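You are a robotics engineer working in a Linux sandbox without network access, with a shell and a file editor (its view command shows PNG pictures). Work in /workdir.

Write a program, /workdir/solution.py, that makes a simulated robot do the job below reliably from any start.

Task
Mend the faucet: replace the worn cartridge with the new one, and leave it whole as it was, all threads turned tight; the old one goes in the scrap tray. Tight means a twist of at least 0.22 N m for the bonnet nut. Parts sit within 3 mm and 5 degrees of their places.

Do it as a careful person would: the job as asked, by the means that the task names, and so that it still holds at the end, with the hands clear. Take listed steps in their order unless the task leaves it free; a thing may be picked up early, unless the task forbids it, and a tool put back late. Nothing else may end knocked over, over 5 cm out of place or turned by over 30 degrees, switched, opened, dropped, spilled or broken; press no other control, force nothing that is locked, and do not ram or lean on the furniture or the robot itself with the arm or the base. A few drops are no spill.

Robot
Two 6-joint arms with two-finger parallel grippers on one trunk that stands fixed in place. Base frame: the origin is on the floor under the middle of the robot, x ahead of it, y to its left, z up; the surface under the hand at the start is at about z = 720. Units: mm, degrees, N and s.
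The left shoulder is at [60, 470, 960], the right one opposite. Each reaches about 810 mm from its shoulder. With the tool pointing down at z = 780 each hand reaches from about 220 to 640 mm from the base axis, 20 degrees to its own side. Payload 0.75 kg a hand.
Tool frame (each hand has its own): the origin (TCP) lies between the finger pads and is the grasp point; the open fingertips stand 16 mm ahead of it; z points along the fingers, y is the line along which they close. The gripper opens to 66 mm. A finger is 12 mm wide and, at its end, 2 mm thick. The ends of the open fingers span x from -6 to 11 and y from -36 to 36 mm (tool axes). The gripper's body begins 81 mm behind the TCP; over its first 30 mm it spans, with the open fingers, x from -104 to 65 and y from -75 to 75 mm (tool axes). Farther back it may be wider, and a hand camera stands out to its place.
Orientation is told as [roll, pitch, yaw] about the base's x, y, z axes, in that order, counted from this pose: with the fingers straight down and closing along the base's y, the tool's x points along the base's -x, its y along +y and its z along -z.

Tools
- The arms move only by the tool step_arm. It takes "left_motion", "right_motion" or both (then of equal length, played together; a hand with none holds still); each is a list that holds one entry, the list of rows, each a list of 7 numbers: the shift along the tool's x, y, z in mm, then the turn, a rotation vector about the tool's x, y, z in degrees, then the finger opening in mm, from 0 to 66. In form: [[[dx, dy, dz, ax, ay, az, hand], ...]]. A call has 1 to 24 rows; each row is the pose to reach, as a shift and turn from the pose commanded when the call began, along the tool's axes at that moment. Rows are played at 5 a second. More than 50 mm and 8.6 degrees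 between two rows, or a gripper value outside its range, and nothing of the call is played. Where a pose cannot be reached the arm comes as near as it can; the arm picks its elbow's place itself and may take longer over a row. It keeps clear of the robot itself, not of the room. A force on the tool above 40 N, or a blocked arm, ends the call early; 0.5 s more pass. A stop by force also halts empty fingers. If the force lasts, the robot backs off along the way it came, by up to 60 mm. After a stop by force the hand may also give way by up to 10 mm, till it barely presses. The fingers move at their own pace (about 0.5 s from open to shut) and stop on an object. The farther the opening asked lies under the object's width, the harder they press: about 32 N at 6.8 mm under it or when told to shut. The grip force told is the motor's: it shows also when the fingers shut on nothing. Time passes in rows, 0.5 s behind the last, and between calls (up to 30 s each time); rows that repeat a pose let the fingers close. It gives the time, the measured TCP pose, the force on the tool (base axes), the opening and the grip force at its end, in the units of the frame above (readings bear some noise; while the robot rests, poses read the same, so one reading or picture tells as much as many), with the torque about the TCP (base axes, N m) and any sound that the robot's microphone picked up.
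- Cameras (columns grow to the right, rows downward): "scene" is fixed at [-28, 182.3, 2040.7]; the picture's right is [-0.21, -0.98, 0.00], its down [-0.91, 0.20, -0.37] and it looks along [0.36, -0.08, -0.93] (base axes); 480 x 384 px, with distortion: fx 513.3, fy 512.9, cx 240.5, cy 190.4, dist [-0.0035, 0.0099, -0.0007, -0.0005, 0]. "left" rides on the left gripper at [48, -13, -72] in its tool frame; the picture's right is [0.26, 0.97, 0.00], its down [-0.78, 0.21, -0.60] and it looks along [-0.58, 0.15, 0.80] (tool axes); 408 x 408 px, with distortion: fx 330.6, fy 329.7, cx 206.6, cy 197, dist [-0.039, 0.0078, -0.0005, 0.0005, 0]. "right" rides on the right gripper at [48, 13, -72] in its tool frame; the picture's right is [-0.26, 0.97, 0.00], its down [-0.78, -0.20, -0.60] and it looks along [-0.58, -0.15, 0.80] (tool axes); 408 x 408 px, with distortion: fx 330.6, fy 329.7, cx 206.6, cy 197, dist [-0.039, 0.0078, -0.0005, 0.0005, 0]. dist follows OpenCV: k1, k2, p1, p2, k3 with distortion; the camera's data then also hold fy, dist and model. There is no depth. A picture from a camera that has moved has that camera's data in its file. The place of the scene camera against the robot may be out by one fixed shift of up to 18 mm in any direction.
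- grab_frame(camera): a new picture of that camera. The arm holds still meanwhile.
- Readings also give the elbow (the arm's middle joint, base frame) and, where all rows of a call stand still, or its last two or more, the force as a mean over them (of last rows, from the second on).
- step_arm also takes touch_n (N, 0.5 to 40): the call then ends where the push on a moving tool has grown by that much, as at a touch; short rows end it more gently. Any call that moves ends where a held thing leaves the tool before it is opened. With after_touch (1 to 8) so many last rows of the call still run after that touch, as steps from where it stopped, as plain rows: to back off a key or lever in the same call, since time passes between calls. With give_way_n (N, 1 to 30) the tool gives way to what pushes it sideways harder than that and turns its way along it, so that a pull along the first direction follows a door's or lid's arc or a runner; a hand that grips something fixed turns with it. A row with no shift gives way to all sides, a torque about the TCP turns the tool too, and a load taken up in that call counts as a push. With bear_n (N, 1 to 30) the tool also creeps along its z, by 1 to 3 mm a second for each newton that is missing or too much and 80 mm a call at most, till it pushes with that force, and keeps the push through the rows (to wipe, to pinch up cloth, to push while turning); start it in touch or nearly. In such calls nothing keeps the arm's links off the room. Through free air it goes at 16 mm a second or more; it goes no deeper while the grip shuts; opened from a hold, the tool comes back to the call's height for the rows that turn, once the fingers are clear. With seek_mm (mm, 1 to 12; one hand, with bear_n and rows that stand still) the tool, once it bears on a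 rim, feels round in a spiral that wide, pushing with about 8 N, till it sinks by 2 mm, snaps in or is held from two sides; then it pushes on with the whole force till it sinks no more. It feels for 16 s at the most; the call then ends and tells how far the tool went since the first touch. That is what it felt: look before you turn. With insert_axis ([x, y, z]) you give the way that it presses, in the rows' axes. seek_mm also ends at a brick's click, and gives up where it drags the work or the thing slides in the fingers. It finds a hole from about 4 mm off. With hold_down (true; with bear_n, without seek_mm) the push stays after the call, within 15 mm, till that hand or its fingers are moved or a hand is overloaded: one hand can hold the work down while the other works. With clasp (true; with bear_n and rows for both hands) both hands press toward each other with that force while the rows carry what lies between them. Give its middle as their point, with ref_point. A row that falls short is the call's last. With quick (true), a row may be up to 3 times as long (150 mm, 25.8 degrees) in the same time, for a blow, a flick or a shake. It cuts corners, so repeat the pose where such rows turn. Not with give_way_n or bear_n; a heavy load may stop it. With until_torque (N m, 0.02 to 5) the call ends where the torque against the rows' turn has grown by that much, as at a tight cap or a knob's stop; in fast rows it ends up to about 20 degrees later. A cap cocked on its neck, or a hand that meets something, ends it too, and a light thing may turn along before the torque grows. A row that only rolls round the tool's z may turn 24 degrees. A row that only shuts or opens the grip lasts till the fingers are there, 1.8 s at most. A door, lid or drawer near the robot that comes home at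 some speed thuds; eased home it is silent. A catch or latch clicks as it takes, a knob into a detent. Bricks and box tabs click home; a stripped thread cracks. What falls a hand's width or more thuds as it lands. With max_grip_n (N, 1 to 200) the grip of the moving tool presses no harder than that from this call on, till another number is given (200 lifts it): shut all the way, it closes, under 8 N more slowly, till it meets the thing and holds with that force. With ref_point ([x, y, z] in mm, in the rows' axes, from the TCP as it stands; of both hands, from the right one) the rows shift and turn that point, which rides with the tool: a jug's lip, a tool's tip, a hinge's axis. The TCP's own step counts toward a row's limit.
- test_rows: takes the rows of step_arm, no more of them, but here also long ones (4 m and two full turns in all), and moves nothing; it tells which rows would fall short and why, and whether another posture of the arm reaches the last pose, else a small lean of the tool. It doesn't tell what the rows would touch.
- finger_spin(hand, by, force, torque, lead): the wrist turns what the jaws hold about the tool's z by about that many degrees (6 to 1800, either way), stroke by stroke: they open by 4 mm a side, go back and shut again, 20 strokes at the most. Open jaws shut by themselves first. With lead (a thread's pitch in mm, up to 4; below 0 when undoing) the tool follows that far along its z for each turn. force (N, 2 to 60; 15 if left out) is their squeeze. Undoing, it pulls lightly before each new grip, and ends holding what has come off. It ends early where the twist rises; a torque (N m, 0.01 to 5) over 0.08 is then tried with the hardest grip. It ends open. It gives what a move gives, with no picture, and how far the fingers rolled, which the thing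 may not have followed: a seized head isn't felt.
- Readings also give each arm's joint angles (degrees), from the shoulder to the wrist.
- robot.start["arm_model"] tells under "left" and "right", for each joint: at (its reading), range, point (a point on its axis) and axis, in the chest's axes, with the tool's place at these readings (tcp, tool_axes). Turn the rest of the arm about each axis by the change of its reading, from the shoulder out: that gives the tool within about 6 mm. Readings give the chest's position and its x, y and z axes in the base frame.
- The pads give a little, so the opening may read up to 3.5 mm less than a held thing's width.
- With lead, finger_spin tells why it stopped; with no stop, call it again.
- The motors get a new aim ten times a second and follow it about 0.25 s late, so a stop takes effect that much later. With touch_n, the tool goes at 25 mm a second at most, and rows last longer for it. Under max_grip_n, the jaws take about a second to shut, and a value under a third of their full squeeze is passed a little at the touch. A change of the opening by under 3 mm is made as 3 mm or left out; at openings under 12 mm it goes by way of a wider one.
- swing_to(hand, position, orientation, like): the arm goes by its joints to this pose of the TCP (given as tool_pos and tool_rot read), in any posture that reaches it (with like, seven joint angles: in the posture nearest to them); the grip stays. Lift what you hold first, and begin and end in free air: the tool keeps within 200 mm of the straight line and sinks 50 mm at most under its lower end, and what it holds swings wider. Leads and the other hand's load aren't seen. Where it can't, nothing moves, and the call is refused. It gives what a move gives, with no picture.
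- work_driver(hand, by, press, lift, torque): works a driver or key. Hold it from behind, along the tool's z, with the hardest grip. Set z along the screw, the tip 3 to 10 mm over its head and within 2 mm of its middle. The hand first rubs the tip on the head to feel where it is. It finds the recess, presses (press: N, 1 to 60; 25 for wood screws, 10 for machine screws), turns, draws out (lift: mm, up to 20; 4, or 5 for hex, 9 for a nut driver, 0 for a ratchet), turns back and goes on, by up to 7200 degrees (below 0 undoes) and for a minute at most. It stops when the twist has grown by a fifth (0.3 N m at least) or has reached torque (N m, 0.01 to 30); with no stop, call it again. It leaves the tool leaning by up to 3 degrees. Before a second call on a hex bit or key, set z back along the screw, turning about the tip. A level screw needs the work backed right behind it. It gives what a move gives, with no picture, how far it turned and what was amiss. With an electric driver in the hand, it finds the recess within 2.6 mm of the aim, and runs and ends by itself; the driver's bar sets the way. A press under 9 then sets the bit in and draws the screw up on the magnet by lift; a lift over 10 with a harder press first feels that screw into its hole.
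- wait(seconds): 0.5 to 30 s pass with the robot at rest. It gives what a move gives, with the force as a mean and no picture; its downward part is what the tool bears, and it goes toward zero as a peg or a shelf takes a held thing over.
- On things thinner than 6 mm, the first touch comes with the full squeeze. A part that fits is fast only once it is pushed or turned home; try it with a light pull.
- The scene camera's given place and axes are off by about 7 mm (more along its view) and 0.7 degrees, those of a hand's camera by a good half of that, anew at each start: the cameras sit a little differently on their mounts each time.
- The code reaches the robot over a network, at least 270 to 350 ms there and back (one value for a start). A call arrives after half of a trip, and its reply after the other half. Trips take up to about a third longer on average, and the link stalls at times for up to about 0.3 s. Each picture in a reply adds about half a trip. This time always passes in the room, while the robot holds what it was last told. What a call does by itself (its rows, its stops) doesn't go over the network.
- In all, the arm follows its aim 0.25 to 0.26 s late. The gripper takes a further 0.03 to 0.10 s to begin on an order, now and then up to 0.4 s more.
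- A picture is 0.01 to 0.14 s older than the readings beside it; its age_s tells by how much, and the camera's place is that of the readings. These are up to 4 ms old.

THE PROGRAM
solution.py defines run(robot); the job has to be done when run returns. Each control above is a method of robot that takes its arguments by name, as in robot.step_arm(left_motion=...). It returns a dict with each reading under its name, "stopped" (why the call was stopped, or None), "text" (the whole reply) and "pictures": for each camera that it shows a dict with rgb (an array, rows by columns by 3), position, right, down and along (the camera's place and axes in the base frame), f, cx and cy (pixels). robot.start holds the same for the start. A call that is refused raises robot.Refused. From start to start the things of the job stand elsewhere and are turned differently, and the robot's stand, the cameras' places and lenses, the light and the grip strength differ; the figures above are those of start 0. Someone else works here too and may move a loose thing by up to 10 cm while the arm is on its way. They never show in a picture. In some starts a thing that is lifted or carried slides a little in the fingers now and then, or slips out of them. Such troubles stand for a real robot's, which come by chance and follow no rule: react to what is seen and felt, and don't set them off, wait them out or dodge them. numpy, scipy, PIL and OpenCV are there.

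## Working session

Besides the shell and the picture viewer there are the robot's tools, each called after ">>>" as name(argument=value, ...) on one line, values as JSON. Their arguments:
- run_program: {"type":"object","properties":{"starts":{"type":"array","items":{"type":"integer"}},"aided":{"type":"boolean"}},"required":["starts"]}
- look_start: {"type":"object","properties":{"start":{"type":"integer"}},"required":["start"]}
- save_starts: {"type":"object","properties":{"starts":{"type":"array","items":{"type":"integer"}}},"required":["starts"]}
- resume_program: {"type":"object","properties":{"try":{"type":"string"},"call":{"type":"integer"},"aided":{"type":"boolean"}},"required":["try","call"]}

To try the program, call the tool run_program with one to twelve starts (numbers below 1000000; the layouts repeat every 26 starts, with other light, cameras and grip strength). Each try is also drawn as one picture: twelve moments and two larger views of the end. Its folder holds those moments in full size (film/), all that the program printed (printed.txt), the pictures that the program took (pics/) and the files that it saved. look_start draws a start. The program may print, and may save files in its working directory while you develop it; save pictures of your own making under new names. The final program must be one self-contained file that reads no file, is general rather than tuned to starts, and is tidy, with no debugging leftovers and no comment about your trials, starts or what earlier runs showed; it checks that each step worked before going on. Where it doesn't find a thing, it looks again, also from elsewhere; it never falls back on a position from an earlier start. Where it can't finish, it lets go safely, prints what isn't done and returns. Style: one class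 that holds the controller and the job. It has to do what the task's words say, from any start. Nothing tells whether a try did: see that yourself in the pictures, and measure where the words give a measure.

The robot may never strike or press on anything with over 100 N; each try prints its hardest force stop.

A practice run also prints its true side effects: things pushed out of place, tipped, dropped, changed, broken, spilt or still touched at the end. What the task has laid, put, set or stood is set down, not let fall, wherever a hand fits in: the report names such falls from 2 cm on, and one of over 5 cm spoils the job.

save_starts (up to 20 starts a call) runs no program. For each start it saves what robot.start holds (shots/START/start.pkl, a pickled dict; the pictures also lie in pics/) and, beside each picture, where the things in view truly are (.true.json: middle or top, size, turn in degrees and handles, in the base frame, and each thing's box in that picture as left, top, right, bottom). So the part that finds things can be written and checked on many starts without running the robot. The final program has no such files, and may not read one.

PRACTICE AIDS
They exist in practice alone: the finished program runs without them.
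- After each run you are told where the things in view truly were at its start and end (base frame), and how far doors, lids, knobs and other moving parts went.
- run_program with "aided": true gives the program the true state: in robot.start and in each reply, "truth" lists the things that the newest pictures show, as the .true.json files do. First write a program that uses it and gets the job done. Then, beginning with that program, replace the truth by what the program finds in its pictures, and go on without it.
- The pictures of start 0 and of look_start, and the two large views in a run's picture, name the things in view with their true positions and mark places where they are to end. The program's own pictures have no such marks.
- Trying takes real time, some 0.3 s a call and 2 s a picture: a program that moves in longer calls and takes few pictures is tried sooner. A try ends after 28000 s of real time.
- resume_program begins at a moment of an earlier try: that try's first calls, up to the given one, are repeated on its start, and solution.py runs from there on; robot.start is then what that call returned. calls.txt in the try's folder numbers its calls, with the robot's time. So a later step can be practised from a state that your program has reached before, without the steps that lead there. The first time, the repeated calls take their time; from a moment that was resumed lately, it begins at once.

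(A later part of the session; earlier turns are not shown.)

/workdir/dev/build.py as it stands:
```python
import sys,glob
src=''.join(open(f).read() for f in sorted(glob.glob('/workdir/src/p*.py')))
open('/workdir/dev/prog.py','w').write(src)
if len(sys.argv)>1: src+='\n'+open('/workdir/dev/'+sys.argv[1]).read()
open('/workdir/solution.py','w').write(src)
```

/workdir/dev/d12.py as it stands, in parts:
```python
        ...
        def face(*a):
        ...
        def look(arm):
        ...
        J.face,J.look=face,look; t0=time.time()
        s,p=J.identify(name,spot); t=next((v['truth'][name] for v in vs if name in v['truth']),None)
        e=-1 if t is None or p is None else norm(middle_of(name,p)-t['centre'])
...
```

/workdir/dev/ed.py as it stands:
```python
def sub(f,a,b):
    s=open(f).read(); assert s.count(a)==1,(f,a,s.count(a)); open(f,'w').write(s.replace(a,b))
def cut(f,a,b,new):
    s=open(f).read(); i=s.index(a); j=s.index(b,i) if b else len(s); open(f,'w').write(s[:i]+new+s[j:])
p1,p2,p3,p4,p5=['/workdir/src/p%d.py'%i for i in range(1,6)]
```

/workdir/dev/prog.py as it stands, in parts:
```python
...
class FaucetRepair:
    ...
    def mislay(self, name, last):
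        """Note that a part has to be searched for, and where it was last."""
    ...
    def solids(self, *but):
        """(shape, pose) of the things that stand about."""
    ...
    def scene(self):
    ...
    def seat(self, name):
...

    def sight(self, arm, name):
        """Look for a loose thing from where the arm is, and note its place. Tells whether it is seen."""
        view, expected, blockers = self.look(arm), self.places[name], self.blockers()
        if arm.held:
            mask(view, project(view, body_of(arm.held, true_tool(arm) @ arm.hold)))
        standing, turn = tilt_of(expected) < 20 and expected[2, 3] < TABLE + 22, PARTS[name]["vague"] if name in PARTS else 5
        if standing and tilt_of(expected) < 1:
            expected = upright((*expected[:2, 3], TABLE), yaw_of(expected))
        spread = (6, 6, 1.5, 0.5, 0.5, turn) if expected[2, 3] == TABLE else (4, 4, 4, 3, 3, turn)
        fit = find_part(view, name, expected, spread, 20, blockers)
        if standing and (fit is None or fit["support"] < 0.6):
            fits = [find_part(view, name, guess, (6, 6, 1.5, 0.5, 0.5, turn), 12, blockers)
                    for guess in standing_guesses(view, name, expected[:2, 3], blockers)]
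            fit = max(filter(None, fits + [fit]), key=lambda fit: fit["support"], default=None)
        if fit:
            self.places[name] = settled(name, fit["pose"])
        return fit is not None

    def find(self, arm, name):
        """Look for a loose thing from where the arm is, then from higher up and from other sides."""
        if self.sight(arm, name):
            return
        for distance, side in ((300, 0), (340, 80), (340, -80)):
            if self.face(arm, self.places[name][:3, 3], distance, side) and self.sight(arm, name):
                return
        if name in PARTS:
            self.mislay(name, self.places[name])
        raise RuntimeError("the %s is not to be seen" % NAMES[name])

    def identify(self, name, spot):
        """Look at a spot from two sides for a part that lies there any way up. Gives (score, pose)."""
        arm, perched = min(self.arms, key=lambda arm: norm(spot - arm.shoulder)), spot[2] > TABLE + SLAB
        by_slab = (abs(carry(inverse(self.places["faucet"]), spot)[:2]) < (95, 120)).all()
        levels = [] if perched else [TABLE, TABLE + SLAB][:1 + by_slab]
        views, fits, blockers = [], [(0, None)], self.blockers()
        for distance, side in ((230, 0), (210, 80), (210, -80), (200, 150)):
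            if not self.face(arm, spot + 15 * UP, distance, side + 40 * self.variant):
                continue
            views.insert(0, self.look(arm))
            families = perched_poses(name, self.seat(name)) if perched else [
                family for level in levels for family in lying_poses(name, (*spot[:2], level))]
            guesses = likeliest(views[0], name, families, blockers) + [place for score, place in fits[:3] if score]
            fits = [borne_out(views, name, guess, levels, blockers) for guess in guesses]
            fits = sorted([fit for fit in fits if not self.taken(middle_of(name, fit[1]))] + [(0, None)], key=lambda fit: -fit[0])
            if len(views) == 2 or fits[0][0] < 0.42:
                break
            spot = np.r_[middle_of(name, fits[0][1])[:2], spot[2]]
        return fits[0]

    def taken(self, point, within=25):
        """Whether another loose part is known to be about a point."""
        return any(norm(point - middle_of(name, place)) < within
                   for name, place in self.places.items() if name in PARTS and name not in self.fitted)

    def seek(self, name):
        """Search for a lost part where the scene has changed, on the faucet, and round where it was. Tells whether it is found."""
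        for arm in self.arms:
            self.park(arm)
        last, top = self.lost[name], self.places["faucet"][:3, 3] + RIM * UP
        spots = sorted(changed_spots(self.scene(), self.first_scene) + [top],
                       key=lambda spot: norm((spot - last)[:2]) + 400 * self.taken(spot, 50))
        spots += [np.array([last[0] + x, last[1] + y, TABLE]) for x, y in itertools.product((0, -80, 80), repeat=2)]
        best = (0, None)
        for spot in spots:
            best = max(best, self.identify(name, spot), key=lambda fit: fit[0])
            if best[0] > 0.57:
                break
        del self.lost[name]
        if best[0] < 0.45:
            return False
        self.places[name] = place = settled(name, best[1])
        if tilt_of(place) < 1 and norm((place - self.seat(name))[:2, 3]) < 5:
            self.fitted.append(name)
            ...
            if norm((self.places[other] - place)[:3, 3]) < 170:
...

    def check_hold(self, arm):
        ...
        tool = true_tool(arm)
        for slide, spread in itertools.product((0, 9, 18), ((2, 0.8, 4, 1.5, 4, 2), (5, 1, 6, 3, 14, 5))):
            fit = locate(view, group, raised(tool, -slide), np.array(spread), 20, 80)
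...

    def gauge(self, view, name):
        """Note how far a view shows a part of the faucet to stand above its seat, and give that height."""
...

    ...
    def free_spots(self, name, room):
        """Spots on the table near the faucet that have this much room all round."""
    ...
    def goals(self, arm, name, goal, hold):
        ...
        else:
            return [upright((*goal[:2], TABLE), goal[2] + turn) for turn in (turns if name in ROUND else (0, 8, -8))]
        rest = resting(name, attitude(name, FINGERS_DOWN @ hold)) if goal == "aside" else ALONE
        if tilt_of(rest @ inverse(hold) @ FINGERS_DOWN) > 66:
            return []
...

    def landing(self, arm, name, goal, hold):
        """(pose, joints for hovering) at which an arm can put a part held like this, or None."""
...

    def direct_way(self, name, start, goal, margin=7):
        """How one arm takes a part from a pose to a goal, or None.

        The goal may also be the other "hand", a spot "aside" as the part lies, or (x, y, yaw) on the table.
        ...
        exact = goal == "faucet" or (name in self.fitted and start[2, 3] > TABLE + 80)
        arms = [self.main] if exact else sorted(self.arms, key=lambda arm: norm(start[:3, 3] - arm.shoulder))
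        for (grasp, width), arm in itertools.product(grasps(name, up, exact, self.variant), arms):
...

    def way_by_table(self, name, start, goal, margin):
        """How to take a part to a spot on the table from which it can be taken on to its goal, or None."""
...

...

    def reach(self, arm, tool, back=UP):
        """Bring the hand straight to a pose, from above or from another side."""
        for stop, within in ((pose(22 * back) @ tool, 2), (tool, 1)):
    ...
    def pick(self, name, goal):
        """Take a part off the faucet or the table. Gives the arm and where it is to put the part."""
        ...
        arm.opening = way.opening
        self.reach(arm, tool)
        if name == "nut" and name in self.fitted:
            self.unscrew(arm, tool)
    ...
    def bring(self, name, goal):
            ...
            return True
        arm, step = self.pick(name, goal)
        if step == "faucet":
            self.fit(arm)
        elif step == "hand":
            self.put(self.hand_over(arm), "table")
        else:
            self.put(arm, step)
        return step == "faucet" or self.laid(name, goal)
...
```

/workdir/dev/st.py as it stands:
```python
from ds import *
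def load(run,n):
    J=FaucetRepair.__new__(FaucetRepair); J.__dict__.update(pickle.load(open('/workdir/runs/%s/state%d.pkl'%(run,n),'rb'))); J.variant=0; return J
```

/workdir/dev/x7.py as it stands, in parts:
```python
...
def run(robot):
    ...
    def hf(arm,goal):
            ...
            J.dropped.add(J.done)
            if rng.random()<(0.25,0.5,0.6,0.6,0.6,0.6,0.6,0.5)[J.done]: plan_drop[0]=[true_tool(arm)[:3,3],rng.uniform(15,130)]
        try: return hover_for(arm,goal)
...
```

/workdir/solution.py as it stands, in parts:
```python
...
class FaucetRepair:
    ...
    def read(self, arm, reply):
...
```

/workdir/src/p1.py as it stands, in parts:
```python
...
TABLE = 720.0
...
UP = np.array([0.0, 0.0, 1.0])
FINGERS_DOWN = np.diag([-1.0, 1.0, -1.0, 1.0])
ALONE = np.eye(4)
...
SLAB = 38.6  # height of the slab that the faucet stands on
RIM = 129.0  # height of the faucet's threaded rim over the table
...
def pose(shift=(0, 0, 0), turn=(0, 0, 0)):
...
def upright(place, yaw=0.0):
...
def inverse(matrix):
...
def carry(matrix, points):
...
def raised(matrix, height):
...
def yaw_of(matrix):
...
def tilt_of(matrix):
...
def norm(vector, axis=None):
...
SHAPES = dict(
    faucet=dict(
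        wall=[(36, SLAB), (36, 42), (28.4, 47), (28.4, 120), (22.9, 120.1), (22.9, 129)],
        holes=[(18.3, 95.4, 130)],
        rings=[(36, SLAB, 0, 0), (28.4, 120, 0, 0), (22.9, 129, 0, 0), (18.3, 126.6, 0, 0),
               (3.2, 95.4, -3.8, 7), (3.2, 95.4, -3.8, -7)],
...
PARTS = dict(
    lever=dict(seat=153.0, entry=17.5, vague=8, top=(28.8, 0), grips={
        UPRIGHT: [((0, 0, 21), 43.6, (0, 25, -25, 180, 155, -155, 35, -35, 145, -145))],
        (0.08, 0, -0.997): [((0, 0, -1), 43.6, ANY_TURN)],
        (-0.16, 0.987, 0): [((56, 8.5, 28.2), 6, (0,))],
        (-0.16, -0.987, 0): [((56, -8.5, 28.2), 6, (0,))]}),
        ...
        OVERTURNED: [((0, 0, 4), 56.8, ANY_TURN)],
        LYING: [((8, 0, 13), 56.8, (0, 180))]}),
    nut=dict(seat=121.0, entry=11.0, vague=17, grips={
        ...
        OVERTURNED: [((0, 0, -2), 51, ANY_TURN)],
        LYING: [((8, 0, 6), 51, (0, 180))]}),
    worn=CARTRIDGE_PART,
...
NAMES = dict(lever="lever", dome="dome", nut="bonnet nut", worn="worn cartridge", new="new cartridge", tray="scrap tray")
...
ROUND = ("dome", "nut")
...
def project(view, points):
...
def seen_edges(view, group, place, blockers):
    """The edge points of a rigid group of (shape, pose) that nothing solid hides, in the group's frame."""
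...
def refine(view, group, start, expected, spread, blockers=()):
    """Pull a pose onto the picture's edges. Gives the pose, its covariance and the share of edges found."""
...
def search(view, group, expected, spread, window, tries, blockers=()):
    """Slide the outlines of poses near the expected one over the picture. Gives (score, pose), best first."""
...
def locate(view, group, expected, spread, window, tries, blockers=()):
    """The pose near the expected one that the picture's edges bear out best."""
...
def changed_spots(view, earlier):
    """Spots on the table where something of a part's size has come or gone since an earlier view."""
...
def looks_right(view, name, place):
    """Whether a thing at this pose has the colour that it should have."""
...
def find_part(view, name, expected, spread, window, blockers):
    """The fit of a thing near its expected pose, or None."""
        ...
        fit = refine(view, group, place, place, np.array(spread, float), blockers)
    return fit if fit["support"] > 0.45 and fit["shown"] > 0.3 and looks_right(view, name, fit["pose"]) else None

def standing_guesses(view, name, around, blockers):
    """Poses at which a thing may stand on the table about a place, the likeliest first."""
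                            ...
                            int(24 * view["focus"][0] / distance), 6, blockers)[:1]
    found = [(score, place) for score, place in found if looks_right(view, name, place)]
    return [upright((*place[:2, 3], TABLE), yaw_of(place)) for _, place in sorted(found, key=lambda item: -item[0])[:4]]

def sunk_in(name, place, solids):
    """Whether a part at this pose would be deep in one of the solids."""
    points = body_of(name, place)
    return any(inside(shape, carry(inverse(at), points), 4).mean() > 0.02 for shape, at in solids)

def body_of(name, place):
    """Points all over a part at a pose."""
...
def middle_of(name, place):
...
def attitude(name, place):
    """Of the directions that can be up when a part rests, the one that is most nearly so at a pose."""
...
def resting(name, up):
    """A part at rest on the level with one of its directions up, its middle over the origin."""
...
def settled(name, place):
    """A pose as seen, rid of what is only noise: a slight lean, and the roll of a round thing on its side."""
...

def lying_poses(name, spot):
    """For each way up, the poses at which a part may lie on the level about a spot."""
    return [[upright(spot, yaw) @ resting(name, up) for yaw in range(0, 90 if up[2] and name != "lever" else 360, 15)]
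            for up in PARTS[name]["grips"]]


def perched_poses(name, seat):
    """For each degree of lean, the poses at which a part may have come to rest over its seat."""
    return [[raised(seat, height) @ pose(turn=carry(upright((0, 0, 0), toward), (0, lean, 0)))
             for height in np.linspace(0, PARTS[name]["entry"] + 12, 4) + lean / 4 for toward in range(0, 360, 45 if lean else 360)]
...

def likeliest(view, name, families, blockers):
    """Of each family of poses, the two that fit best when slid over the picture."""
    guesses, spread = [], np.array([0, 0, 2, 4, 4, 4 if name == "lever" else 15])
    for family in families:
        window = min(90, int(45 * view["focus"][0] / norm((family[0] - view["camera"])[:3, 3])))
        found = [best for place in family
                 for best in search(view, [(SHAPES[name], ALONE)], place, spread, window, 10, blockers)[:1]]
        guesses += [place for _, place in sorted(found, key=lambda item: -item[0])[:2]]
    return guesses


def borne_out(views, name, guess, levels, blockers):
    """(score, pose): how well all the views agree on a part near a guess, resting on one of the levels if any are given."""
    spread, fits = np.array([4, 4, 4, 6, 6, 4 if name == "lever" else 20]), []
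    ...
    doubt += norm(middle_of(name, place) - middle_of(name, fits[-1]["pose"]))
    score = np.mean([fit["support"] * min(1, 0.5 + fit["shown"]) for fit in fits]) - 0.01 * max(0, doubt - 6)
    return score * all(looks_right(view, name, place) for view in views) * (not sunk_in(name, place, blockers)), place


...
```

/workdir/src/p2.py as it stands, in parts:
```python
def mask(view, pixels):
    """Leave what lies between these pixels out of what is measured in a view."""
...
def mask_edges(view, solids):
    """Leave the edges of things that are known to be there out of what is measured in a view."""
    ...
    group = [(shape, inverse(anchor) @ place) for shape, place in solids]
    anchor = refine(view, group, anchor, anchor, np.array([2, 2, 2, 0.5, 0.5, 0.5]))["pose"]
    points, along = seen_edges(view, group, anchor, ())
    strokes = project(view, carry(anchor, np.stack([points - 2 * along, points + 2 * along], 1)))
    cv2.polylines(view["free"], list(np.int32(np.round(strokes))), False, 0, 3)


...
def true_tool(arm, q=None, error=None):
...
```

```bash
cd /workdir/dev; export PYTHONPATH=.:$PYTHONPATH; cat > /tmp/e.py <<'EOF'
from ed import *
sub(p1,'''LYING: [((8, 0, 13), 56.8, (0, 180))]''','''LYING: [((8, 0, 13), 56.8, (0, 180)), ((20, 0, 16), 32, (90, -90))]''')
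sub(p1,'''LYING: [((8, 0, 6), 51, (0, 180))]''','''LYING: [((8, 0, 6), 51, (0, 180)), ((20, 0, 11), 22.4, (90, -90))]''')
cut(p1,'def lying_poses','def perched_poses','''def lying_poses(name, spot):
    """For each way up, flat or leaning on something, the poses at which a part may lie about a spot."""
    leaning = [carry(upright((0, 0, 0), toward) @ pose(turn=(0, lean, 0)), UP)
               for lean in (30, 60, 120, 150) for toward in range(0, 360, 90 if name == "lever" else 360)]
    return [[upright(spot, yaw) @ resting(name, up) for yaw in range(0, 90 if abs(up[2]) == 1 and name != "lever" else 360, 15)]
            for up in [*PARTS[name]["grips"], *leaning]]


''')
cut(p1,'def likeliest','def borne_out','''def likeliest(view, name, families, blockers):
    """The poses that fit best when slid over the picture, two of each family at the most."""
    guesses, spread = [], np.array([0, 0, 2, 4, 4, 4 if name == "lever" else 15])
    for family in families:
        window = min(90, int(45 * view["focus"][0] / norm((family[0] - view["camera"])[:3, 3])))
        found = [best for place in family
                 for best in search(view, [(SHAPES[name], ALONE)], place, spread, window, 10, blockers)[:1]]
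        found = sorted(found, key=lambda item: -item[0])[:6]
        guesses += [item for item in found if not sunk_in(name, item[1], blockers, 9)][:2]
    return [place for _, place in sorted(guesses, key=lambda item: -item[0])[:12]]


''')
sub(p1,'''def sunk_in(name, place, solids):''','''def sunk_in(name, place, solids, depth=4):''')
sub(p1,'''points), 4).mean() > 0.02''','''points), depth).mean() > 0.02''')
cut(p4,'    def sight(self','    def find(self','''    def scan(self, arm):
        """A view for finding loose things: the faucet's edges and what the hand holds are left out."""
        view = self.look(arm)
        mask_edges(view, self.blockers())
        if arm.held:
            mask(view, project(view, body_of(arm.held, true_tool(arm) @ arm.hold)))
        return view

    def sight(self, arm, name):
        """Look for a loose thing from where the arm is, and note its place. Tells whether it is seen."""
        view, expected, blockers = self.scan(arm), self.places[name], self.blockers()
        if abs(project(view, middle_of(name, expected)) - view["centre"]).max() > 185:
            return False
        standing, turn = tilt_of(expected) < 20 and expected[2, 3] < TABLE + 22, PARTS[name]["vague"] if name in PARTS else 5
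        if standing and tilt_of(expected) < 1:
            expected = upright((*expected[:2, 3], TABLE), yaw_of(expected))
        spread = (6, 6, 1.5, 0.5, 0.5, turn) if expected[2, 3] == TABLE else (4, 4, 4, 3, 3, turn)
        fit = find_part(view, name, expected, spread, 20, blockers)
        if standing and (fit is None or fit["support"] < 0.6):
            fits = [find_part(view, name, guess, (6, 6, 1.5, 0.5, 0.5, turn), 12, blockers)
                    for guess in standing_guesses(view, name, expected[:2, 3], blockers)]
            fit = max(filter(None, fits + [fit]), key=lambda fit: fit["support"], default=None)
        if fit:
            self.places[name] = settled(name, fit["pose"])
        return fit is not None

''')
sub(p1,'''    return fit if fit["support"] > 0.45 and fit["shown"] > 0.3 and looks_right(view, name, fit["pose"]) else None''',
'''    good = fit["support"] > 0.45 and fit["shown"] > 0.3 and looks_right(view, name, fit["pose"])
    return fit if good and not sunk_in(name, fit["pose"], blockers) else None''')
sub(p1,'''    found = [(score, place) for score, place in found if looks_right(view, name, place)]''','''    found = [(score, place) for score, place in found if looks_right(view, name, place) and not sunk_in(name, place, blockers)]''')
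cut(p4,'    def identify(self','    def taken(self','''    def identify(self, name, spot, turn):
        """Look at a spot from two sides for a part that lies there any way up. Gives (score, pose)."""
        arm, perched = min(self.arms, key=lambda arm: norm(spot - arm.shoulder)), spot[2] > TABLE + SLAB
        by_slab = (abs(carry(inverse(self.places["faucet"]), spot)[:2]) < (95, 120)).all()
        levels = [] if perched else [TABLE, TABLE + SLAB][:1 + by_slab]
        views, fits, blockers = [], [(0, None)], self.blockers()
        for distance, side in ((230, 0), (210, 80), (210, -80), (200, 150), (310, 30), (310, -60), (310, 110)):
            if not self.face(arm, spot + 15 * UP, distance, side + turn):
                continue
            views.insert(0, self.scan(arm))
            families = perched_poses(name, self.seat(name)) if perched else [
                family for level in levels for family in lying_poses(name, (*spot[:2], level))]
            guesses = likeliest(views[0], name, families, blockers) + [place for score, place in fits[:3] if score]
            fits = [borne_out(views, name, guess, levels, blockers) for guess in guesses]
            fits = sorted([fit for fit in fits if not self.taken(middle_of(name, fit[1]))] + [(0, None)], key=lambda fit: -fit[0])
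            if len(views) == 2 or fits[0][0] < 0.42:
                break
            spot = np.r_[middle_of(name, fits[0][1])[:2], spot[2]]
        return fits[0][0] * (0.6 + 0.2 * len(views)), fits[0][1]

''')
cut(p4,'''        last, top = self.lost[name]''','''        del self.lost[name]''','''        last, top = np.r_[self.lost[name][:2], TABLE], self.places["faucet"][:3, 3] + RIM * UP
        spots = sorted(changed_spots(self.scene(), self.first_scene) + [top],
                       key=lambda spot: norm((spot - last)[:2]) + 400 * self.taken(spot, 50))
        spots += [last + (x, y, 0) for x, y in itertools.product((0, -80, 80), repeat=2)]
        best = (0, None)
        for turn in (40 * self.variant, 40 * self.variant - 50):
            for spot in spots:
                best = max(best, self.identify(name, spot, turn), key=lambda fit: fit[0])
                if best[0] > 0.62:
                    break
            if best[0] > 0.5:
                break
''')
cut(p4,'''        for slide, spread in itertools.product((0, 9, 18)''','''    def gauge(''','''        fits = []
        for slide, spread in itertools.product((0, 9, 18), ((2, 0.8, 4, 1.5, 4, 2), (5, 1, 6, 3, 14, 5))):
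            fits.append(locate(view, group, raised(tool, -slide), np.array(spread), 20, 80))
            if fits[-1]["support"] > 0.55 and fits[-1]["shown"] > 0.3:
                break
        fit = max(fits, key=lambda fit: fit["support"] * (fit["shown"] > 0.3))
        if fit["support"] < 0.42 or fit["shown"] <= 0.3:
            raise RuntimeError("the %s is not seen in the fingers" % NAMES[arm.held])
        arm.hold = inverse(tool) @ fit["pose"] @ arm.hold

''')
sub(p4,'''if goal == "aside" else ALONE''','''if goal in ("aside", "tray") else ALONE''')
sub(p4,'''    def direct_way(self, name, start, goal, margin=7):
        """How one arm takes a part from a pose to a goal, or None.
''','''    def direct_way(self, name, start, goal, margin=7, only=None):
        """How one arm, or only a given one, takes a part from a pose to a goal, or None.
''')
sub(p4,'''        arms = [self.main] if exact else sorted(''','''        arms = [only or self.main] if exact or only else sorted(''')
cut(p4,'    def way_by_table',None,'''    def way_by_table(self, name, start, goal, margin, only=None):
        """How to take a part to a spot on the table from which it can be taken on to its goal, or None."""
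        spots = self.free_spots(name, 48) if self.direct_way(name, start, "table", margin) else np.zeros((0, 3))
        shared = np.max([norm(spots - arm.shoulder, 1) for arm in self.arms], 0) + 2 * (290 - spots[:, 0]).clip(0)
        for spot, yaw in itertools.product(spots[np.argsort(shared)][:30], [0] if name in ROUND else range(0, 360, 45)):
            if self.direct_way(name, upright(spot, yaw), goal, only=only):
                if way := self.direct_way(name, start, (*spot[:2], yaw), margin):
                    return way
        return None

    def ways(self, name, goal, margin):
        """The moves that take a part toward its goal, the best first. One that has fallen over is first stood up."""
        start = self.places[name]
        if tilt_of(start) < 1:
            for step, only in ((goal, None), ("table", self.main)):
                yield self.direct_way(name, start, step, margin, only)
                yield self.way_by_table(name, start, step, margin, only)
        else:
            for step in ["tray"] * (goal == "tray") + ["table", "hand", "aside"]:
                yield self.direct_way(name, start, step, margin)

    def plan(self, name, goal):
        for margin in (7, 2, -2):
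            for way in filter(None, self.ways(name, goal, margin)):
                return way
        raise RuntimeError("neither arm can bring the %s to the %s" % (NAMES[name], goal))
''')
sub(p5,'''        self.reach(arm, tool)
        if name == "nut" and name in self.fitted:''','''        back = UP - tool[2, 1] * tool[:3, 1]
        self.reach(arm, tool, back / norm(back))
        if name == "nut" and name in self.fitted:''')
sub(p5,'''    def reach(self, arm, tool, back=UP):
        """Bring the hand straight to a pose, from above or from another side."""''','''    def reach(self, arm, tool, back):
        """Bring the hand straight to a pose from a side."""''')
sub(p5,'''        arm, step = self.pick(name, goal)
        if step == "faucet":''','''        try:
            arm, step = self.pick(name, goal)
        except RuntimeError:
            if name in self.places and name not in self.fitted + [arm.held for arm in self.arms]:
                self.mislay(name, self.places[name])
            raise
        if step == "faucet":''')
EOF
python /tmp/e.py; cd ..; python dev/build.py x7.py; cd dev; sed -i 's/J.identify(name,spot)/J.identify(name,spot,0)/' d12.py; (python d12.py 0 '036_start3[12]' > /tmp/o0.txt & python d12.py 0 '036_start3[34]' > /tmp/o1.txt; wait); cat /tmp/o0.txt /tmp/o1.txt | cut -c1-150
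cat > /tmp/a.py <<'EOF'
from st import *
for run in '034_start13 034_start14 034_start18 034_start8 035_start29'.split():
    L=pickle.load(open('/workdir/runs/%s/log.pkl'%run,'rb')); 
    for i,(n,k,kw,o) in enumerate(L):
        if k=='step_arm' and 'left the tool' in (o['stopped'] or ''):
            h='left' if 'left_motion' in kw else 'right'
            P=[np.array(x[3][h+'_tool_pos']) for x in L[:i+1] if x[1]=='step_arm']; W=[x[3][h+'_finger_force'] for x in L[:i+1] if x[1]=='step_arm']
            j=len(W)-2
            while W[j-1]>10: j-=1
            print(run,n,'from grip',P[-1]-P[j],'from last',P[-1]-P[-2]); break
EOF
python /tmp/a.py
```

```text
start31 181 worn [ 518 -184  720] 1 was 0.18 now 0.45 err 44 (array([-59, -20,  39], dtype=int32), 0) 158 4s
start31 183 worn [ 422 -276  720] 1 was 0.22 now 0.23 err 66 (array([ 37,  72,  39], dtype=int32), 0) 129 4s
start31 185 worn [ 518 -252  720] 1 was 0.20 now 0.46 err 48 (array([-59,  48,  39], dtype=int32), 0) 160 4s
start31 187 worn [ 326 -264  720] 1 was 0.24 now 0.40 err 143 (array([ 133,   60,   39], dtype=int32), 0) 151 4s
start31 189 worn [434 -56 720] 1 was 0.08 now 0.00 err 184 (array([  25, -148,   39], dtype=int32), 0) 59 3s
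start31 191 worn [414 -51 849] 2 was 0.45 now 0.28 err 212 (array([  44, -152,  -90], dtype=int32), 0) 6 1s
start31 195 worn [382 -52 720] 1 was 0.38 now 0.24 err 199 (array([  77, -152,   39], dtype=int32), 0) 29 5s
start31 197 worn [ 514   28  720] 1 was 0.32 now 0.00 err 215 (array([ -55, -232,   39], dtype=int32), 0) 152 3s
start31 201 worn [ 470 -228  720] 2 was 0.72 now 0.72 err 6 (array([-11,  24,  39], dtype=int32), 0) 0 10s
start32 85 dome [ 402  172  720] 1 was 0.78 now 0.29 err 22 (array([ 61,  16,  29], dtype=int32), 90) 102 10s
start33 83 dome [ 416   47  849] 1 was 0.35 now 0.23 err 298 (array([ 187,  105, -113], dtype=int32), 0) 29 2s
start33 85 dome [ 390   72  720] 1 was 0.42 now 0.09 err 269 (array([ 214,   81,   16], dtype=int32), 0) 114 6s
start33 88 dome [ 494   76  720] 1 was 0.44 now 0.28 err 142 (array([ 110,   77,   16], dtype=int32), 0) 87 10s
start33 93 dome [ 506  216  720] 1 was 0.20 now 0.22 err 152 (array([ 98, -63,  16], dtype=int32), 0) 159 5s
start33 96 dome [ 586  148  720] 2 was 0.81 now 0.81 err 5 (array([ 18,   5,  16], dtype=int32), 0) 1 13s
start33 150 nut [ 506  216  720] 1 was 0.00 now 0.00 err 133 (array([  59, -100,   11], dtype=int32), 180) 114 4s
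start33 152 nut [ 494   76  720] 1 was 0.48 now 0.24 err 93 (array([ 71,  40,  11], dtype=int32), 180) 173 9s
start33 155 nut [ 558  108  720] 2 was 0.77 now 0.77 err 4 (array([  7,   8,  11], dtype=int32), 180) 179 10s
start33 264 worn [310 -36 720] 1 was 0.40 now 0.42 err 22 (array([ -7, -31,  19], dtype=int32), 90) 155 4s
start33 266 worn [302 -88 720] 2 was 0.70 now 0.70 err 5 (array([  1,  21,  19], dtype=int32), 90) 89 9s
start33 450 new [ 458 -120  720] 2 was 0.77 now 0.77 err 3 (array([-3, -5, 39], dtype=int32), 0) 0 9s
start34 141 nut [ 418   46  849] 2 was 0.62 now 0.00 err -1 None 44 1s
034_start13 45 from grip [-0.60  0.70 76.40] from last [-0.70  0.80 49.00]
034_start14 377 from grip [   9.30    2.10  172.60] from last [   8.70    2.10  139.60]
034_start18 263 from grip [ 0.80 -0.90 32.10] from last [ 0.80 -0.90 32.10]
034_start8 163 from grip [-24.30 -14.20  40.30] from last [-25.00 -14.20  -5.20]Traceback (most recent call last):
  File "/tmp/a.py", line 3, in <module>
    L=pickle.load(open('/workdir/runs/%s/log.pkl'%run,'rb'));
                  ~~~~^^^^^^^^^^^^^^^^^^^^^^^^^^^^^^^^^^^^^
FileNotFoundError: [Errno 2] No such file or directory: '/workdir/runs/035_start29/log.pkl'
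```

```bash
cd /workdir/dev; export PYTHONPATH=.:$PYTHONPATH; cat > /tmp/e.py <<'EOF'
from ed import *
sub(p4,'''    def scan(self, arm):
        """A view for finding loose things: the faucet's edges and what the hand holds are left out."""
        view = self.look(arm)
        mask_edges(view, self.blockers())
''','''    def scan(self, arm, name):
        """A view for finding a loose thing: the edges of the other things and what the hand holds are left out."""
        view = self.look(arm)
        mask_edges(view, self.blockers())
        for solid in self.solids(name, "faucet", "table", "trunk", "leaflet", *self.fitted):
            mask_edges(view, [solid])
''')
sub(p4,'self.scan(arm), self.places[name]','self.scan(arm, name), self.places[name]')
sub(p4,'views.insert(0, self.scan(arm))','views.insert(0, self.scan(arm, name))')
sub(p1,'''    score = np.mean([fit["support"] * min(1, 0.5 + fit["shown"]) for fit in fits]) - 0.01 * max(0, doubt - 6)
''','''    score = np.mean([fit["support"] * min(1, 0.5 + fit["shown"]) for fit in fits]) - 0.01 * max(0, doubt - 6)
    score -= 0.08 * (place[2, :3] @ attitude(name, place) < 0.97)
''')
sub(p2,'''    anchor = refine(view, group, anchor, anchor, np.array([2, 2, 2, 0.5, 0.5, 0.5]))["pose"]
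    points, along = seen_edges(view, group, anchor, ())
    strokes = project(view, carry(anchor, np.stack([points - 2 * along, points + 2 * along], 1)))
    cv2.polylines(view["free"], list(np.int32(np.round(strokes))), False, 0, 3)
''','''    fit = refine(view, group, anchor, anchor, np.array([2, 2, 2, 0.5, 0.5, 0.5]))
    if fit["support"] > 0.3:
        points, along = seen_edges(view, group, fit["pose"], ())
        strokes = project(view, carry(fit["pose"], np.stack([points - 2 * along, points + 2 * along], 1)))
        cv2.polylines(view["free"], list(np.int32(np.round(strokes))), False, 0, 3)
''')
EOF
python /tmp/e.py; sed -i 's/rng.uniform(15,130)/rng.uniform(8,110)/' x7.py; cd ..; python dev/build.py x7.py; cd dev; (python d12.py 0 '036_start3[12]' > /tmp/o0.txt & python d12.py 0 '036_start3[34]' > /tmp/o1.txt; wait); cat /tmp/o0.txt /tmp/o1.txt | cut -c1-150 | sed 's/array//; s/, dtype=int32//'
cat > /tmp/a.py <<'EOF'
from st import *
J=load('036_start33',538); t0=time.time()
for k in range(4):
    w=J.plan('nut','faucet'); print(w.arm.hand,w.goal,tilt_of(w.tool@FINGERS_DOWN),time.time()-t0)
    if w.goal=='faucet': break
    J.places['nut']=J.landing(w.arm,'nut',w.goal,inverse(w.tool)@J.places['nut'])[0]; print(J.places['nut'][:3,3])
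EOF
python /tmp/a.py
```

```text
start31 181 worn [ 518 -184  720] 1 was 0.18 now 0.12 err 49 (([-59, -20,  39]), 0) 158 4s
start31 183 worn [ 422 -276  720] 1 was 0.22 now 0.34 err 98 (([ 37,  72,  39]), 0) 152 4s
start31 185 worn [ 518 -252  720] 1 was 0.20 now 0.26 err 62 (([-59,  48,  39]), 0) 159 4s
start31 187 worn [ 326 -264  720] 1 was 0.24 now 0.27 err 133 (([ 133,   60,   39]), 0) 152 3s
start31 189 worn [434 -56 720] 1 was 0.08 now 0.00 err 184 (([  25, -148,   39]), 0) 59 2s
start31 191 worn [414 -51 849] 2 was 0.45 now 0.28 err 212 (([  44, -152,  -90]), 0) 6 1s
start31 195 worn [382 -52 720] 1 was 0.38 now 0.17 err 199 (([  77, -152,   39]), 0) 29 4s
start31 197 worn [ 514   28  720] 1 was 0.32 now 0.00 err 215 (([ -55, -232,   39]), 0) 152 2s
start31 201 worn [ 470 -228  720] 2 was 0.72 now 0.73 err 6 (([-11,  24,  39]), 0) 0 7s
start32 85 dome [ 402  172  720] 1 was 0.78 now 0.23 err 22 (([ 61,  16,  29]), 90) 102 5s
start33 83 dome [ 416   47  849] 1 was 0.35 now 0.21 err 231 (([ 187,  105, -113]), 0) 1 2s
start33 85 dome [ 390   72  720] 1 was 0.42 now 0.02 err 269 (([ 214,   81,   16]), 0) 114 6s
start33 88 dome [ 494   76  720] 1 was 0.44 now 0.28 err 142 (([ 110,   77,   16]), 0) 87 9s
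start33 93 dome [ 506  216  720] 1 was 0.20 now 0.14 err 137 (([ 98, -63,  16]), 0) 115 3s
start33 96 dome [ 586  148  720] 2 was 0.81 now 0.81 err 5 (([ 18,   5,  16]), 0) 1 7s
start33 150 nut [ 506  216  720] 1 was 0.00 now 0.00 err 139 (([  59, -100,   11]), 180) 116 2s
start33 152 nut [ 494   76  720] 1 was 0.48 now 0.24 err 93 (([ 71,  40,  11]), 180) 173 6s
start33 155 nut [ 558  108  720] 2 was 0.77 now 0.77 err 4 (([  7,   8,  11]), 180) 179 6s
start33 264 worn [310 -36 720] 1 was 0.40 now 0.36 err 22 (([ -7, -31,  19]), 90) 155 3s
start33 266 worn [302 -88 720] 2 was 0.70 now 0.65 err 5 (([  1,  21,  19]), 90) 90 7s
start33 450 new [ 458 -120  720] 2 was 0.77 now 0.77 err 3 (([-3, -5, 39]), 0) 0 7s
start34 141 nut [ 418   46  849] 2 was 0.62 now 0.00 err -1 None 44 1s
right (np.float64(241.29750434624253), np.float64(-2.198764055347418), 0) 26.000000000000007 11.13135051727295Traceback (most recent call last):
  File "/tmp/a.py", line 6, in <module>
    J.places['nut']=J.landing(w.arm,'nut',w.goal,inverse(w.tool)@J.places['nut'])[0]; print(J.places['nut'][:3,3])
                    ~~~~~~~~~~~~~~~~~~~~~~~~~~~~~~~~~~~~~~~~~~~~~~~~~~~~~~~~~~~~~^^^
TypeError: 'NoneType' object is not subscriptable
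```

```bash
cd /workdir/dev; export PYTHONPATH=.:$PYTHONPATH; cat > /tmp/e.py <<'EOF'
from ed import *
sub(p4,'''        else:
            return [upright((*goal[:2], TABLE), goal[2] + turn) for turn in (turns if name in ROUND else (0, 8, -8))]
''','''        elif name in ROUND:
            spots = np.array([(*goal[:2], TABLE)])
        else:
            return [upright((*goal[:2], TABLE), goal[2] + turn) for turn in (0, 8, -8)]
''')
EOF
python /tmp/e.py; cd ..; python dev/build.py x7.py; cd dev; python /tmp/a.py; python tp.py | grep -c FAIL
```

```text
right (np.float64(266.37869040840656), np.float64(-52.15808856754546), 0) 10.00000000000005 15.819815397262573
[266.38 -52.16 720.00]
left table 18.00000000000003 17.940882921218872
[ 490.65  398.21  720.00]
left faucet 8.537736462515939e-07 17.974266529083252
0
```

```bash
cd /workdir; python dev/build.py x7.py; python -c "import ast;ast.parse(open('solution.py').read());print('ok')"; grep -n "elif name in ROUND" src/p4.py; ls runs | tail -3
```

```text
ok
260:        elif name in ROUND:
036_start32
036_start33
036_start34
```

>>> run_program(starts=[31,32,34,35,36,37], aided=true)

```text
start 31: the program ran to its end; ended at 1080 s after 505 calls; force stops 1, the hardest at 40 N; side effects: none; picture: runs/037_start31/film.png
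truly, at the start (base frame, mm): new cartridge middle [395.0, -177.0, 758.0], turned 148.0 degrees; trim dome middle [420.0, -50.0, 856.0], turned -90.0 degrees; faucet lever middle [389.0, -50.0, 892.0], turned -90.0 degrees; scrap tray top [410.0, -340.0, 724.0], turned -90.0 degrees; scrap tray middle [410.0, -340.0, 734.0], turned -90.0 degrees
truly, at the end (base frame, mm): new cartridge middle [419.0, -50.0, 853.0], turned -90.0 degrees; trim dome middle [420.0, -50.0, 856.0], turned -48.0 degrees; faucet lever middle [389.0, -51.0, 892.0], turned -89.0 degrees; worn cartridge middle [417.0, -343.0, 763.0], turned -70.0 degrees; scrap tray top [410.0, -340.0, 724.0], turned -90.0 degrees; scrap tray middle [410.0, -340.0, 734.0], turned -90.0 degrees
[172] DROP worn [ 451 -164  957]
[174] Mishap: the worn cartridge has slipped out of the fingers
[191] seek worn True [ 459 -163  759] 0 0
[200] JUMP lever 199 [470.0, -239.0, 739.0] -> [531.0, -230.0, 739.0] tilt 0
[344] DROP dome [ 321 -192  852]
[346] Mishap: the dome has slipped out of the fingers
[354] seek dome True [ 327 -192  736] 0 0
[423] Mishap: the lever does not stay where it is seen
[431] seek lever True [ 531 -230  739] 0 0
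[467] Mishap: the lever does not stay where it is seen
[475] seek lever True [ 531 -230  739] 0 0
[505] The faucet is mended, and the worn cartridge is in the scrap tray.

start 32: the program ran to its end; ended at 2081 s after 611 calls; force stops 0; side effects: faucet worn on the floor; faucet worn was dropped, not set down; picture: runs/037_start32/film.png
truly, at the start (base frame, mm): new cartridge middle [462.0, -9.0, 758.0], turned -175.0 degrees; trim dome middle [403.0, 120.0, 856.0], turned -45.0 degrees; faucet lever middle [381.0, 98.0, 892.0], turned -45.0 degrees; scrap tray top [502.0, -139.0, 724.0], turned -136.0 degrees; scrap tray middle [502.0, -139.0, 734.0], turned -136.0 degrees
truly, at the end (base frame, mm): new cartridge middle [462.0, -9.0, 758.0], turned -175.0 degrees; bonnet nut middle [465.0, 209.0, 731.0], turned 25.0 degrees; trim dome middle [224.0, 446.0, 736.0], turned 178.0 degrees; faucet lever middle [301.0, 343.0, 739.0], turned -98.0 degrees; worn cartridge middle [438.0, -695.0, 16.0], turned -90.0 degrees; scrap tray top [502.0, -139.0, 724.0], turned -136.0 degrees; faucet leaflet middle [564.0, 421.0, 853.0], turned -47.0 degrees
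[79] DROP dome [ 433  165  947]
[81] Mishap: the dome has slipped out of the fingers
[107] seek dome True [ 224  446  736] 0 0
[156] DROP nut [ 452  195  934]
[158] Mishap: the bonnet nut has slipped out of the fingers
[166] seek nut True [ 465  209  731] 0 0
[195] DROP worn [ 372   76  948]
[197] Mishap: the worn cartridge has slipped out of the fingers
[198] JUMP worn 197 [439.0, -734.0, 19.0] -> [438.0, -695.0, 16.0] tilt 90
[356] Mishap: the left arm is stopped on its way
[457] Mishap: the left arm is stopped on its way
[607] seek worn False [ 438 -695   16] 90 False
[607] Not done: the worn cartridge is not brought to the tray.
[607] Not done: the new cartridge is not brought to the faucet.
[607] Not done: the bonnet nut is not brought to the faucet.
[607] Not done: the dome is not brought to the faucet.
[607] Not done: the lever is not brought to the faucet.

start 34: the program ran to its end; ended at 1119 s after 426 calls; force stops 0; side effects: none; picture: runs/037_start34/film.png
truly, at the start (base frame, mm): new cartridge middle [348.0, -219.0, 758.0], turned -145.0 degrees; trim dome middle [420.0, 50.0, 856.0], turned -90.0 degrees; faucet lever middle [389.0, 50.0, 892.0], turned -90.0 degrees; scrap tray top [428.0, -105.0, 724.0], turned 160.0 degrees; scrap tray middle [428.0, -105.0, 734.0], turned 160.0 degrees
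truly, at the end (base frame, mm): new cartridge middle [419.0, 50.0, 854.0], turned -91.0 degrees; bonnet nut middle [641.0, 213.0, 731.0], turned -28.0 degrees; trim dome middle [543.0, 401.0, 736.0], turned -99.0 degrees; faucet lever middle [440.0, 288.0, 739.0], turned -117.0 degrees; worn cartridge middle [434.0, -106.0, 763.0], turned -45.0 degrees; scrap tray top [429.0, -105.0, 724.0], turned 160.0 degrees
[132] DROP nut [ 440   83  923]
[134] Mishap: the bonnet nut has slipped out of the fingers
[162] seek nut True [ 641  213  731] 0 0
[322] Mishap: neither arm can bring the bonnet nut to the faucet
[332] seek nut True [ 641  213  731] 0 0
[332] Mishap: neither arm can bring the bonnet nut to the faucet
[341] seek nut True [ 641  213  731] 0 0
[341] Mishap: neither arm can bring the bonnet nut to the faucet
[352] seek nut True [ 641  213  731] 0 0
[352] Mishap: neither arm can bring the bonnet nut to the faucet
[362] seek nut True [ 641  213  731] 0 0
[362] Mishap: neither arm can bring the bonnet nut to the faucet
[375] seek nut True [ 641  213  731] 0 0
[375] Mishap: neither arm can bring the bonnet nut to the faucet
[385] seek nut True [ 641  213  731] 0 0
[385] Mishap: neither arm can bring the bonnet nut to the faucet
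[395] seek nut True [ 641  213  731] 0 0
[395] Mishap: neither arm can bring the bonnet nut to the faucet
[405] seek nut True [ 641  213  731] 0 0
[405] Mishap: neither arm can bring the bonnet nut to the faucet
[414] seek nut True [ 641  213  731] 0 0
[414] Mishap: neither arm can bring the bonnet nut to the faucet
[414] Not done: the bonnet nut is not brought to the faucet.
[414] Not done: the dome is not brought to the faucet.
[414] Not done: the lever is not brought to the faucet.
[422] seek nut True [ 641  213  731] 0 0

start 35: the program ran to its end; ended at 2081 s after 767 calls; force stops 0; side effects: faucet dome is still touched; picture: runs/037_start35/film.png
truly, at the start (base frame, mm): new cartridge middle [329.0, -97.0, 758.0], turned -73.0 degrees; trim dome middle [420.0, 50.0, 856.0], turned -90.0 degrees; faucet lever middle [389.0, 50.0, 892.0], turned -90.0 degrees; scrap tray top [468.0, -92.0, 724.0], turned 178.0 degrees; scrap tray middle [468.0, -92.0, 734.0], turned 178.0 degrees
truly, at the end (base frame, mm): new cartridge middle [418.0, 50.0, 853.0], turned -90.0 degrees; bonnet nut middle [420.0, 50.0, 852.0], turned 34.0 degrees; trim dome middle [331.0, -28.0, 1326.0], turned 155.0 degrees; faucet lever middle [424.0, 218.0, 739.0], turned 19.0 degrees; worn cartridge middle [482.0, -88.0, 763.0], turned -48.0 degrees; scrap tray top [468.0, -92.0, 724.0], turned 178.0 degrees; scrap tray middle [468.0, -92.0, 734.0], turned 178.0 degrees
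[48] DROP lever [ 441   88  933]
[50] Mishap: the lever has slipped out of the fingers
[68] seek lever True [ 424  218  739] 0 0
[240] DROP new [318 -80 850]
[242] Mishap: the new cartridge has slipped out of the fingers
[257] seek new True [319 -80 759] 0 0
[354] DROP nut [ 369  396  879]
[356] Mishap: the bonnet nut has slipped out of the fingers
[424] seek nut True [ 331  359  731] 180 180
[471] Mishap: the bonnet nut can't be put in place as it is held
[630] DROP dome [ 526  344  840]
[632] Mishap: the dome has slipped out of the fingers
[709] seek dome True [ 448  325  736] 180 180
[731] Mishap: the dome can't be put in place as it is held
[733] Mishap: there is no place to set the dome down
[735] Mishap: there is no place to set the dome down
[737] Mishap: there is no place to set the dome down
[739] Mishap: there is no place to set the dome down
[741] Mishap: there is no place to set the dome down
[743] Mishap: there is no place to set the dome down
[745] Mishap: there is no place to set the dome down
[747] Mishap: there is no place to set the dome down
[747] Not done: the dome is not brought to the faucet.
[747] Not done: the lever is not brought to the faucet.
[749] Mishap: there is no place to set the dome down
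[751] Mishap: there is no place to set the dome down
[753] Mishap: there is no place to set the dome down
[755] Mishap: there is no place to set the dome down
[757] Mishap: there is no place to set the dome down
[759] Mishap: there is no place to set the dome down
[761] Mishap: there is no place to set the dome down
[763] Mishap: there is no place to set the dome down
[765] Mishap: there is no place to set the dome down
[767] Mishap: there is no place to set the dome down
[767] Not done: the hands are not clear.

start 36: the program ran to its end; ended at 1754 s after 753 calls; force stops 0; side effects: none; picture: runs/037_start36/film.png
truly, at the start (base frame, mm): new cartridge middle [454.0, 21.0, 758.0], turned -160.0 degrees; trim dome middle [403.0, 120.0, 856.0], turned -45.0 degrees; faucet lever middle [381.0, 98.0, 892.0], turned -45.0 degrees; scrap tray top [601.0, -92.0, 724.0], turned -45.0 degrees; faucet leaflet middle [588.0, 395.0, 853.0], turned -28.0 degrees; scrap tray middle [601.0, -92.0, 734.0], turned -45.0 degrees
truly, at the end (base frame, mm): trim dome middle [403.0, 120.0, 856.0], turned 126.0 degrees; faucet lever middle [381.0, 99.0, 892.0], turned -46.0 degrees; worn cartridge middle [574.0, -84.0, 762.0], turned -51.0 degrees; scrap tray top [602.0, -91.0, 724.0], turned -44.0 degrees; faucet leaflet middle [588.0, 395.0, 853.0], turned -28.0 degrees
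[80] DROP dome [ 454  201  934]
[82] Mishap: the dome has slipped out of the fingers
[98] seek dome True [ 527  252  746] 143 180
[104] JUMP dome 81 [527.0, 252.0, 746.0] -> [526.0, 265.0, 736.0] tilt 180
[184] DROP nut [ 424  159  920]
[186] Mishap: the bonnet nut has slipped out of the fingers
[212] seek nut True [ 506  152  740] 145 145
[353] DROP new [ 441   49  927]
[355] Mishap: the new cartridge has slipped out of the fingers
[378] seek new True [509 -44 736] 90 90
[466] DROP nut [ 492 -161  850]
[468] Mishap: the bonnet nut has slipped out of the fingers
[482] seek nut True [ 588 -300  731] 0 0
[583] DROP dome [ 443 -146  849]
[585] Mishap: the dome has slipped out of the fingers
[596] seek dome True [ 439 -159  736] 0 0
[634] Mishap: the dome has slipped out of the fingers
[645] seek dome True [323 -48 736] 180 180
[753] The faucet is mended, and the worn cartridge is in the scrap tray.

start 37: the program ran to its end; ended at 828 s after 303 calls; force stops 0; side effects: none; picture: runs/037_start37/film.png
truly, at the start (base frame, mm): new cartridge middle [264.0, 71.0, 758.0], turned -70.0 degrees; trim dome middle [403.0, 120.0, 856.0], turned -45.0 degrees; faucet lever middle [381.0, 98.0, 892.0], turned -45.0 degrees; scrap tray top [601.0, -92.0, 724.0], turned -45.0 degrees; faucet leaflet middle [637.0, 337.0, 853.0], turned -41.0 degrees; scrap tray middle [601.0, -92.0, 734.0], turned -45.0 degrees
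truly, at the end (base frame, mm): new cartridge middle [264.0, 71.0, 758.0], turned -70.0 degrees; bonnet nut middle [422.0, 314.0, 731.0], turned -10.0 degrees; trim dome middle [493.0, 243.0, 736.0], turned -118.0 degrees; faucet lever middle [306.0, 345.0, 739.0], turned -118.0 degrees; worn cartridge middle [422.0, 111.0, 867.0], turned -114.0 degrees; scrap tray top [601.0, -92.0, 724.0], turned -45.0 degrees
[175] DROP worn [ 396  118  948]
[177] Mishap: the worn cartridge has slipped out of the fingers
[235] JUMP worn 234 [429.0, 108.0, 868.0] -> [416.0, 103.0, 870.0] tilt 71
[300] seek worn False [ 422  111  867] 86 False
[300] Not done: the worn cartridge is not brought to the tray.
[300] Not done: the new cartridge is not brought to the faucet.
[300] Not done: the bonnet nut is not brought to the faucet.
[300] Not done: the dome is not brought to the faucet.
[300] Not done: the lever is not brought to the faucet.
```

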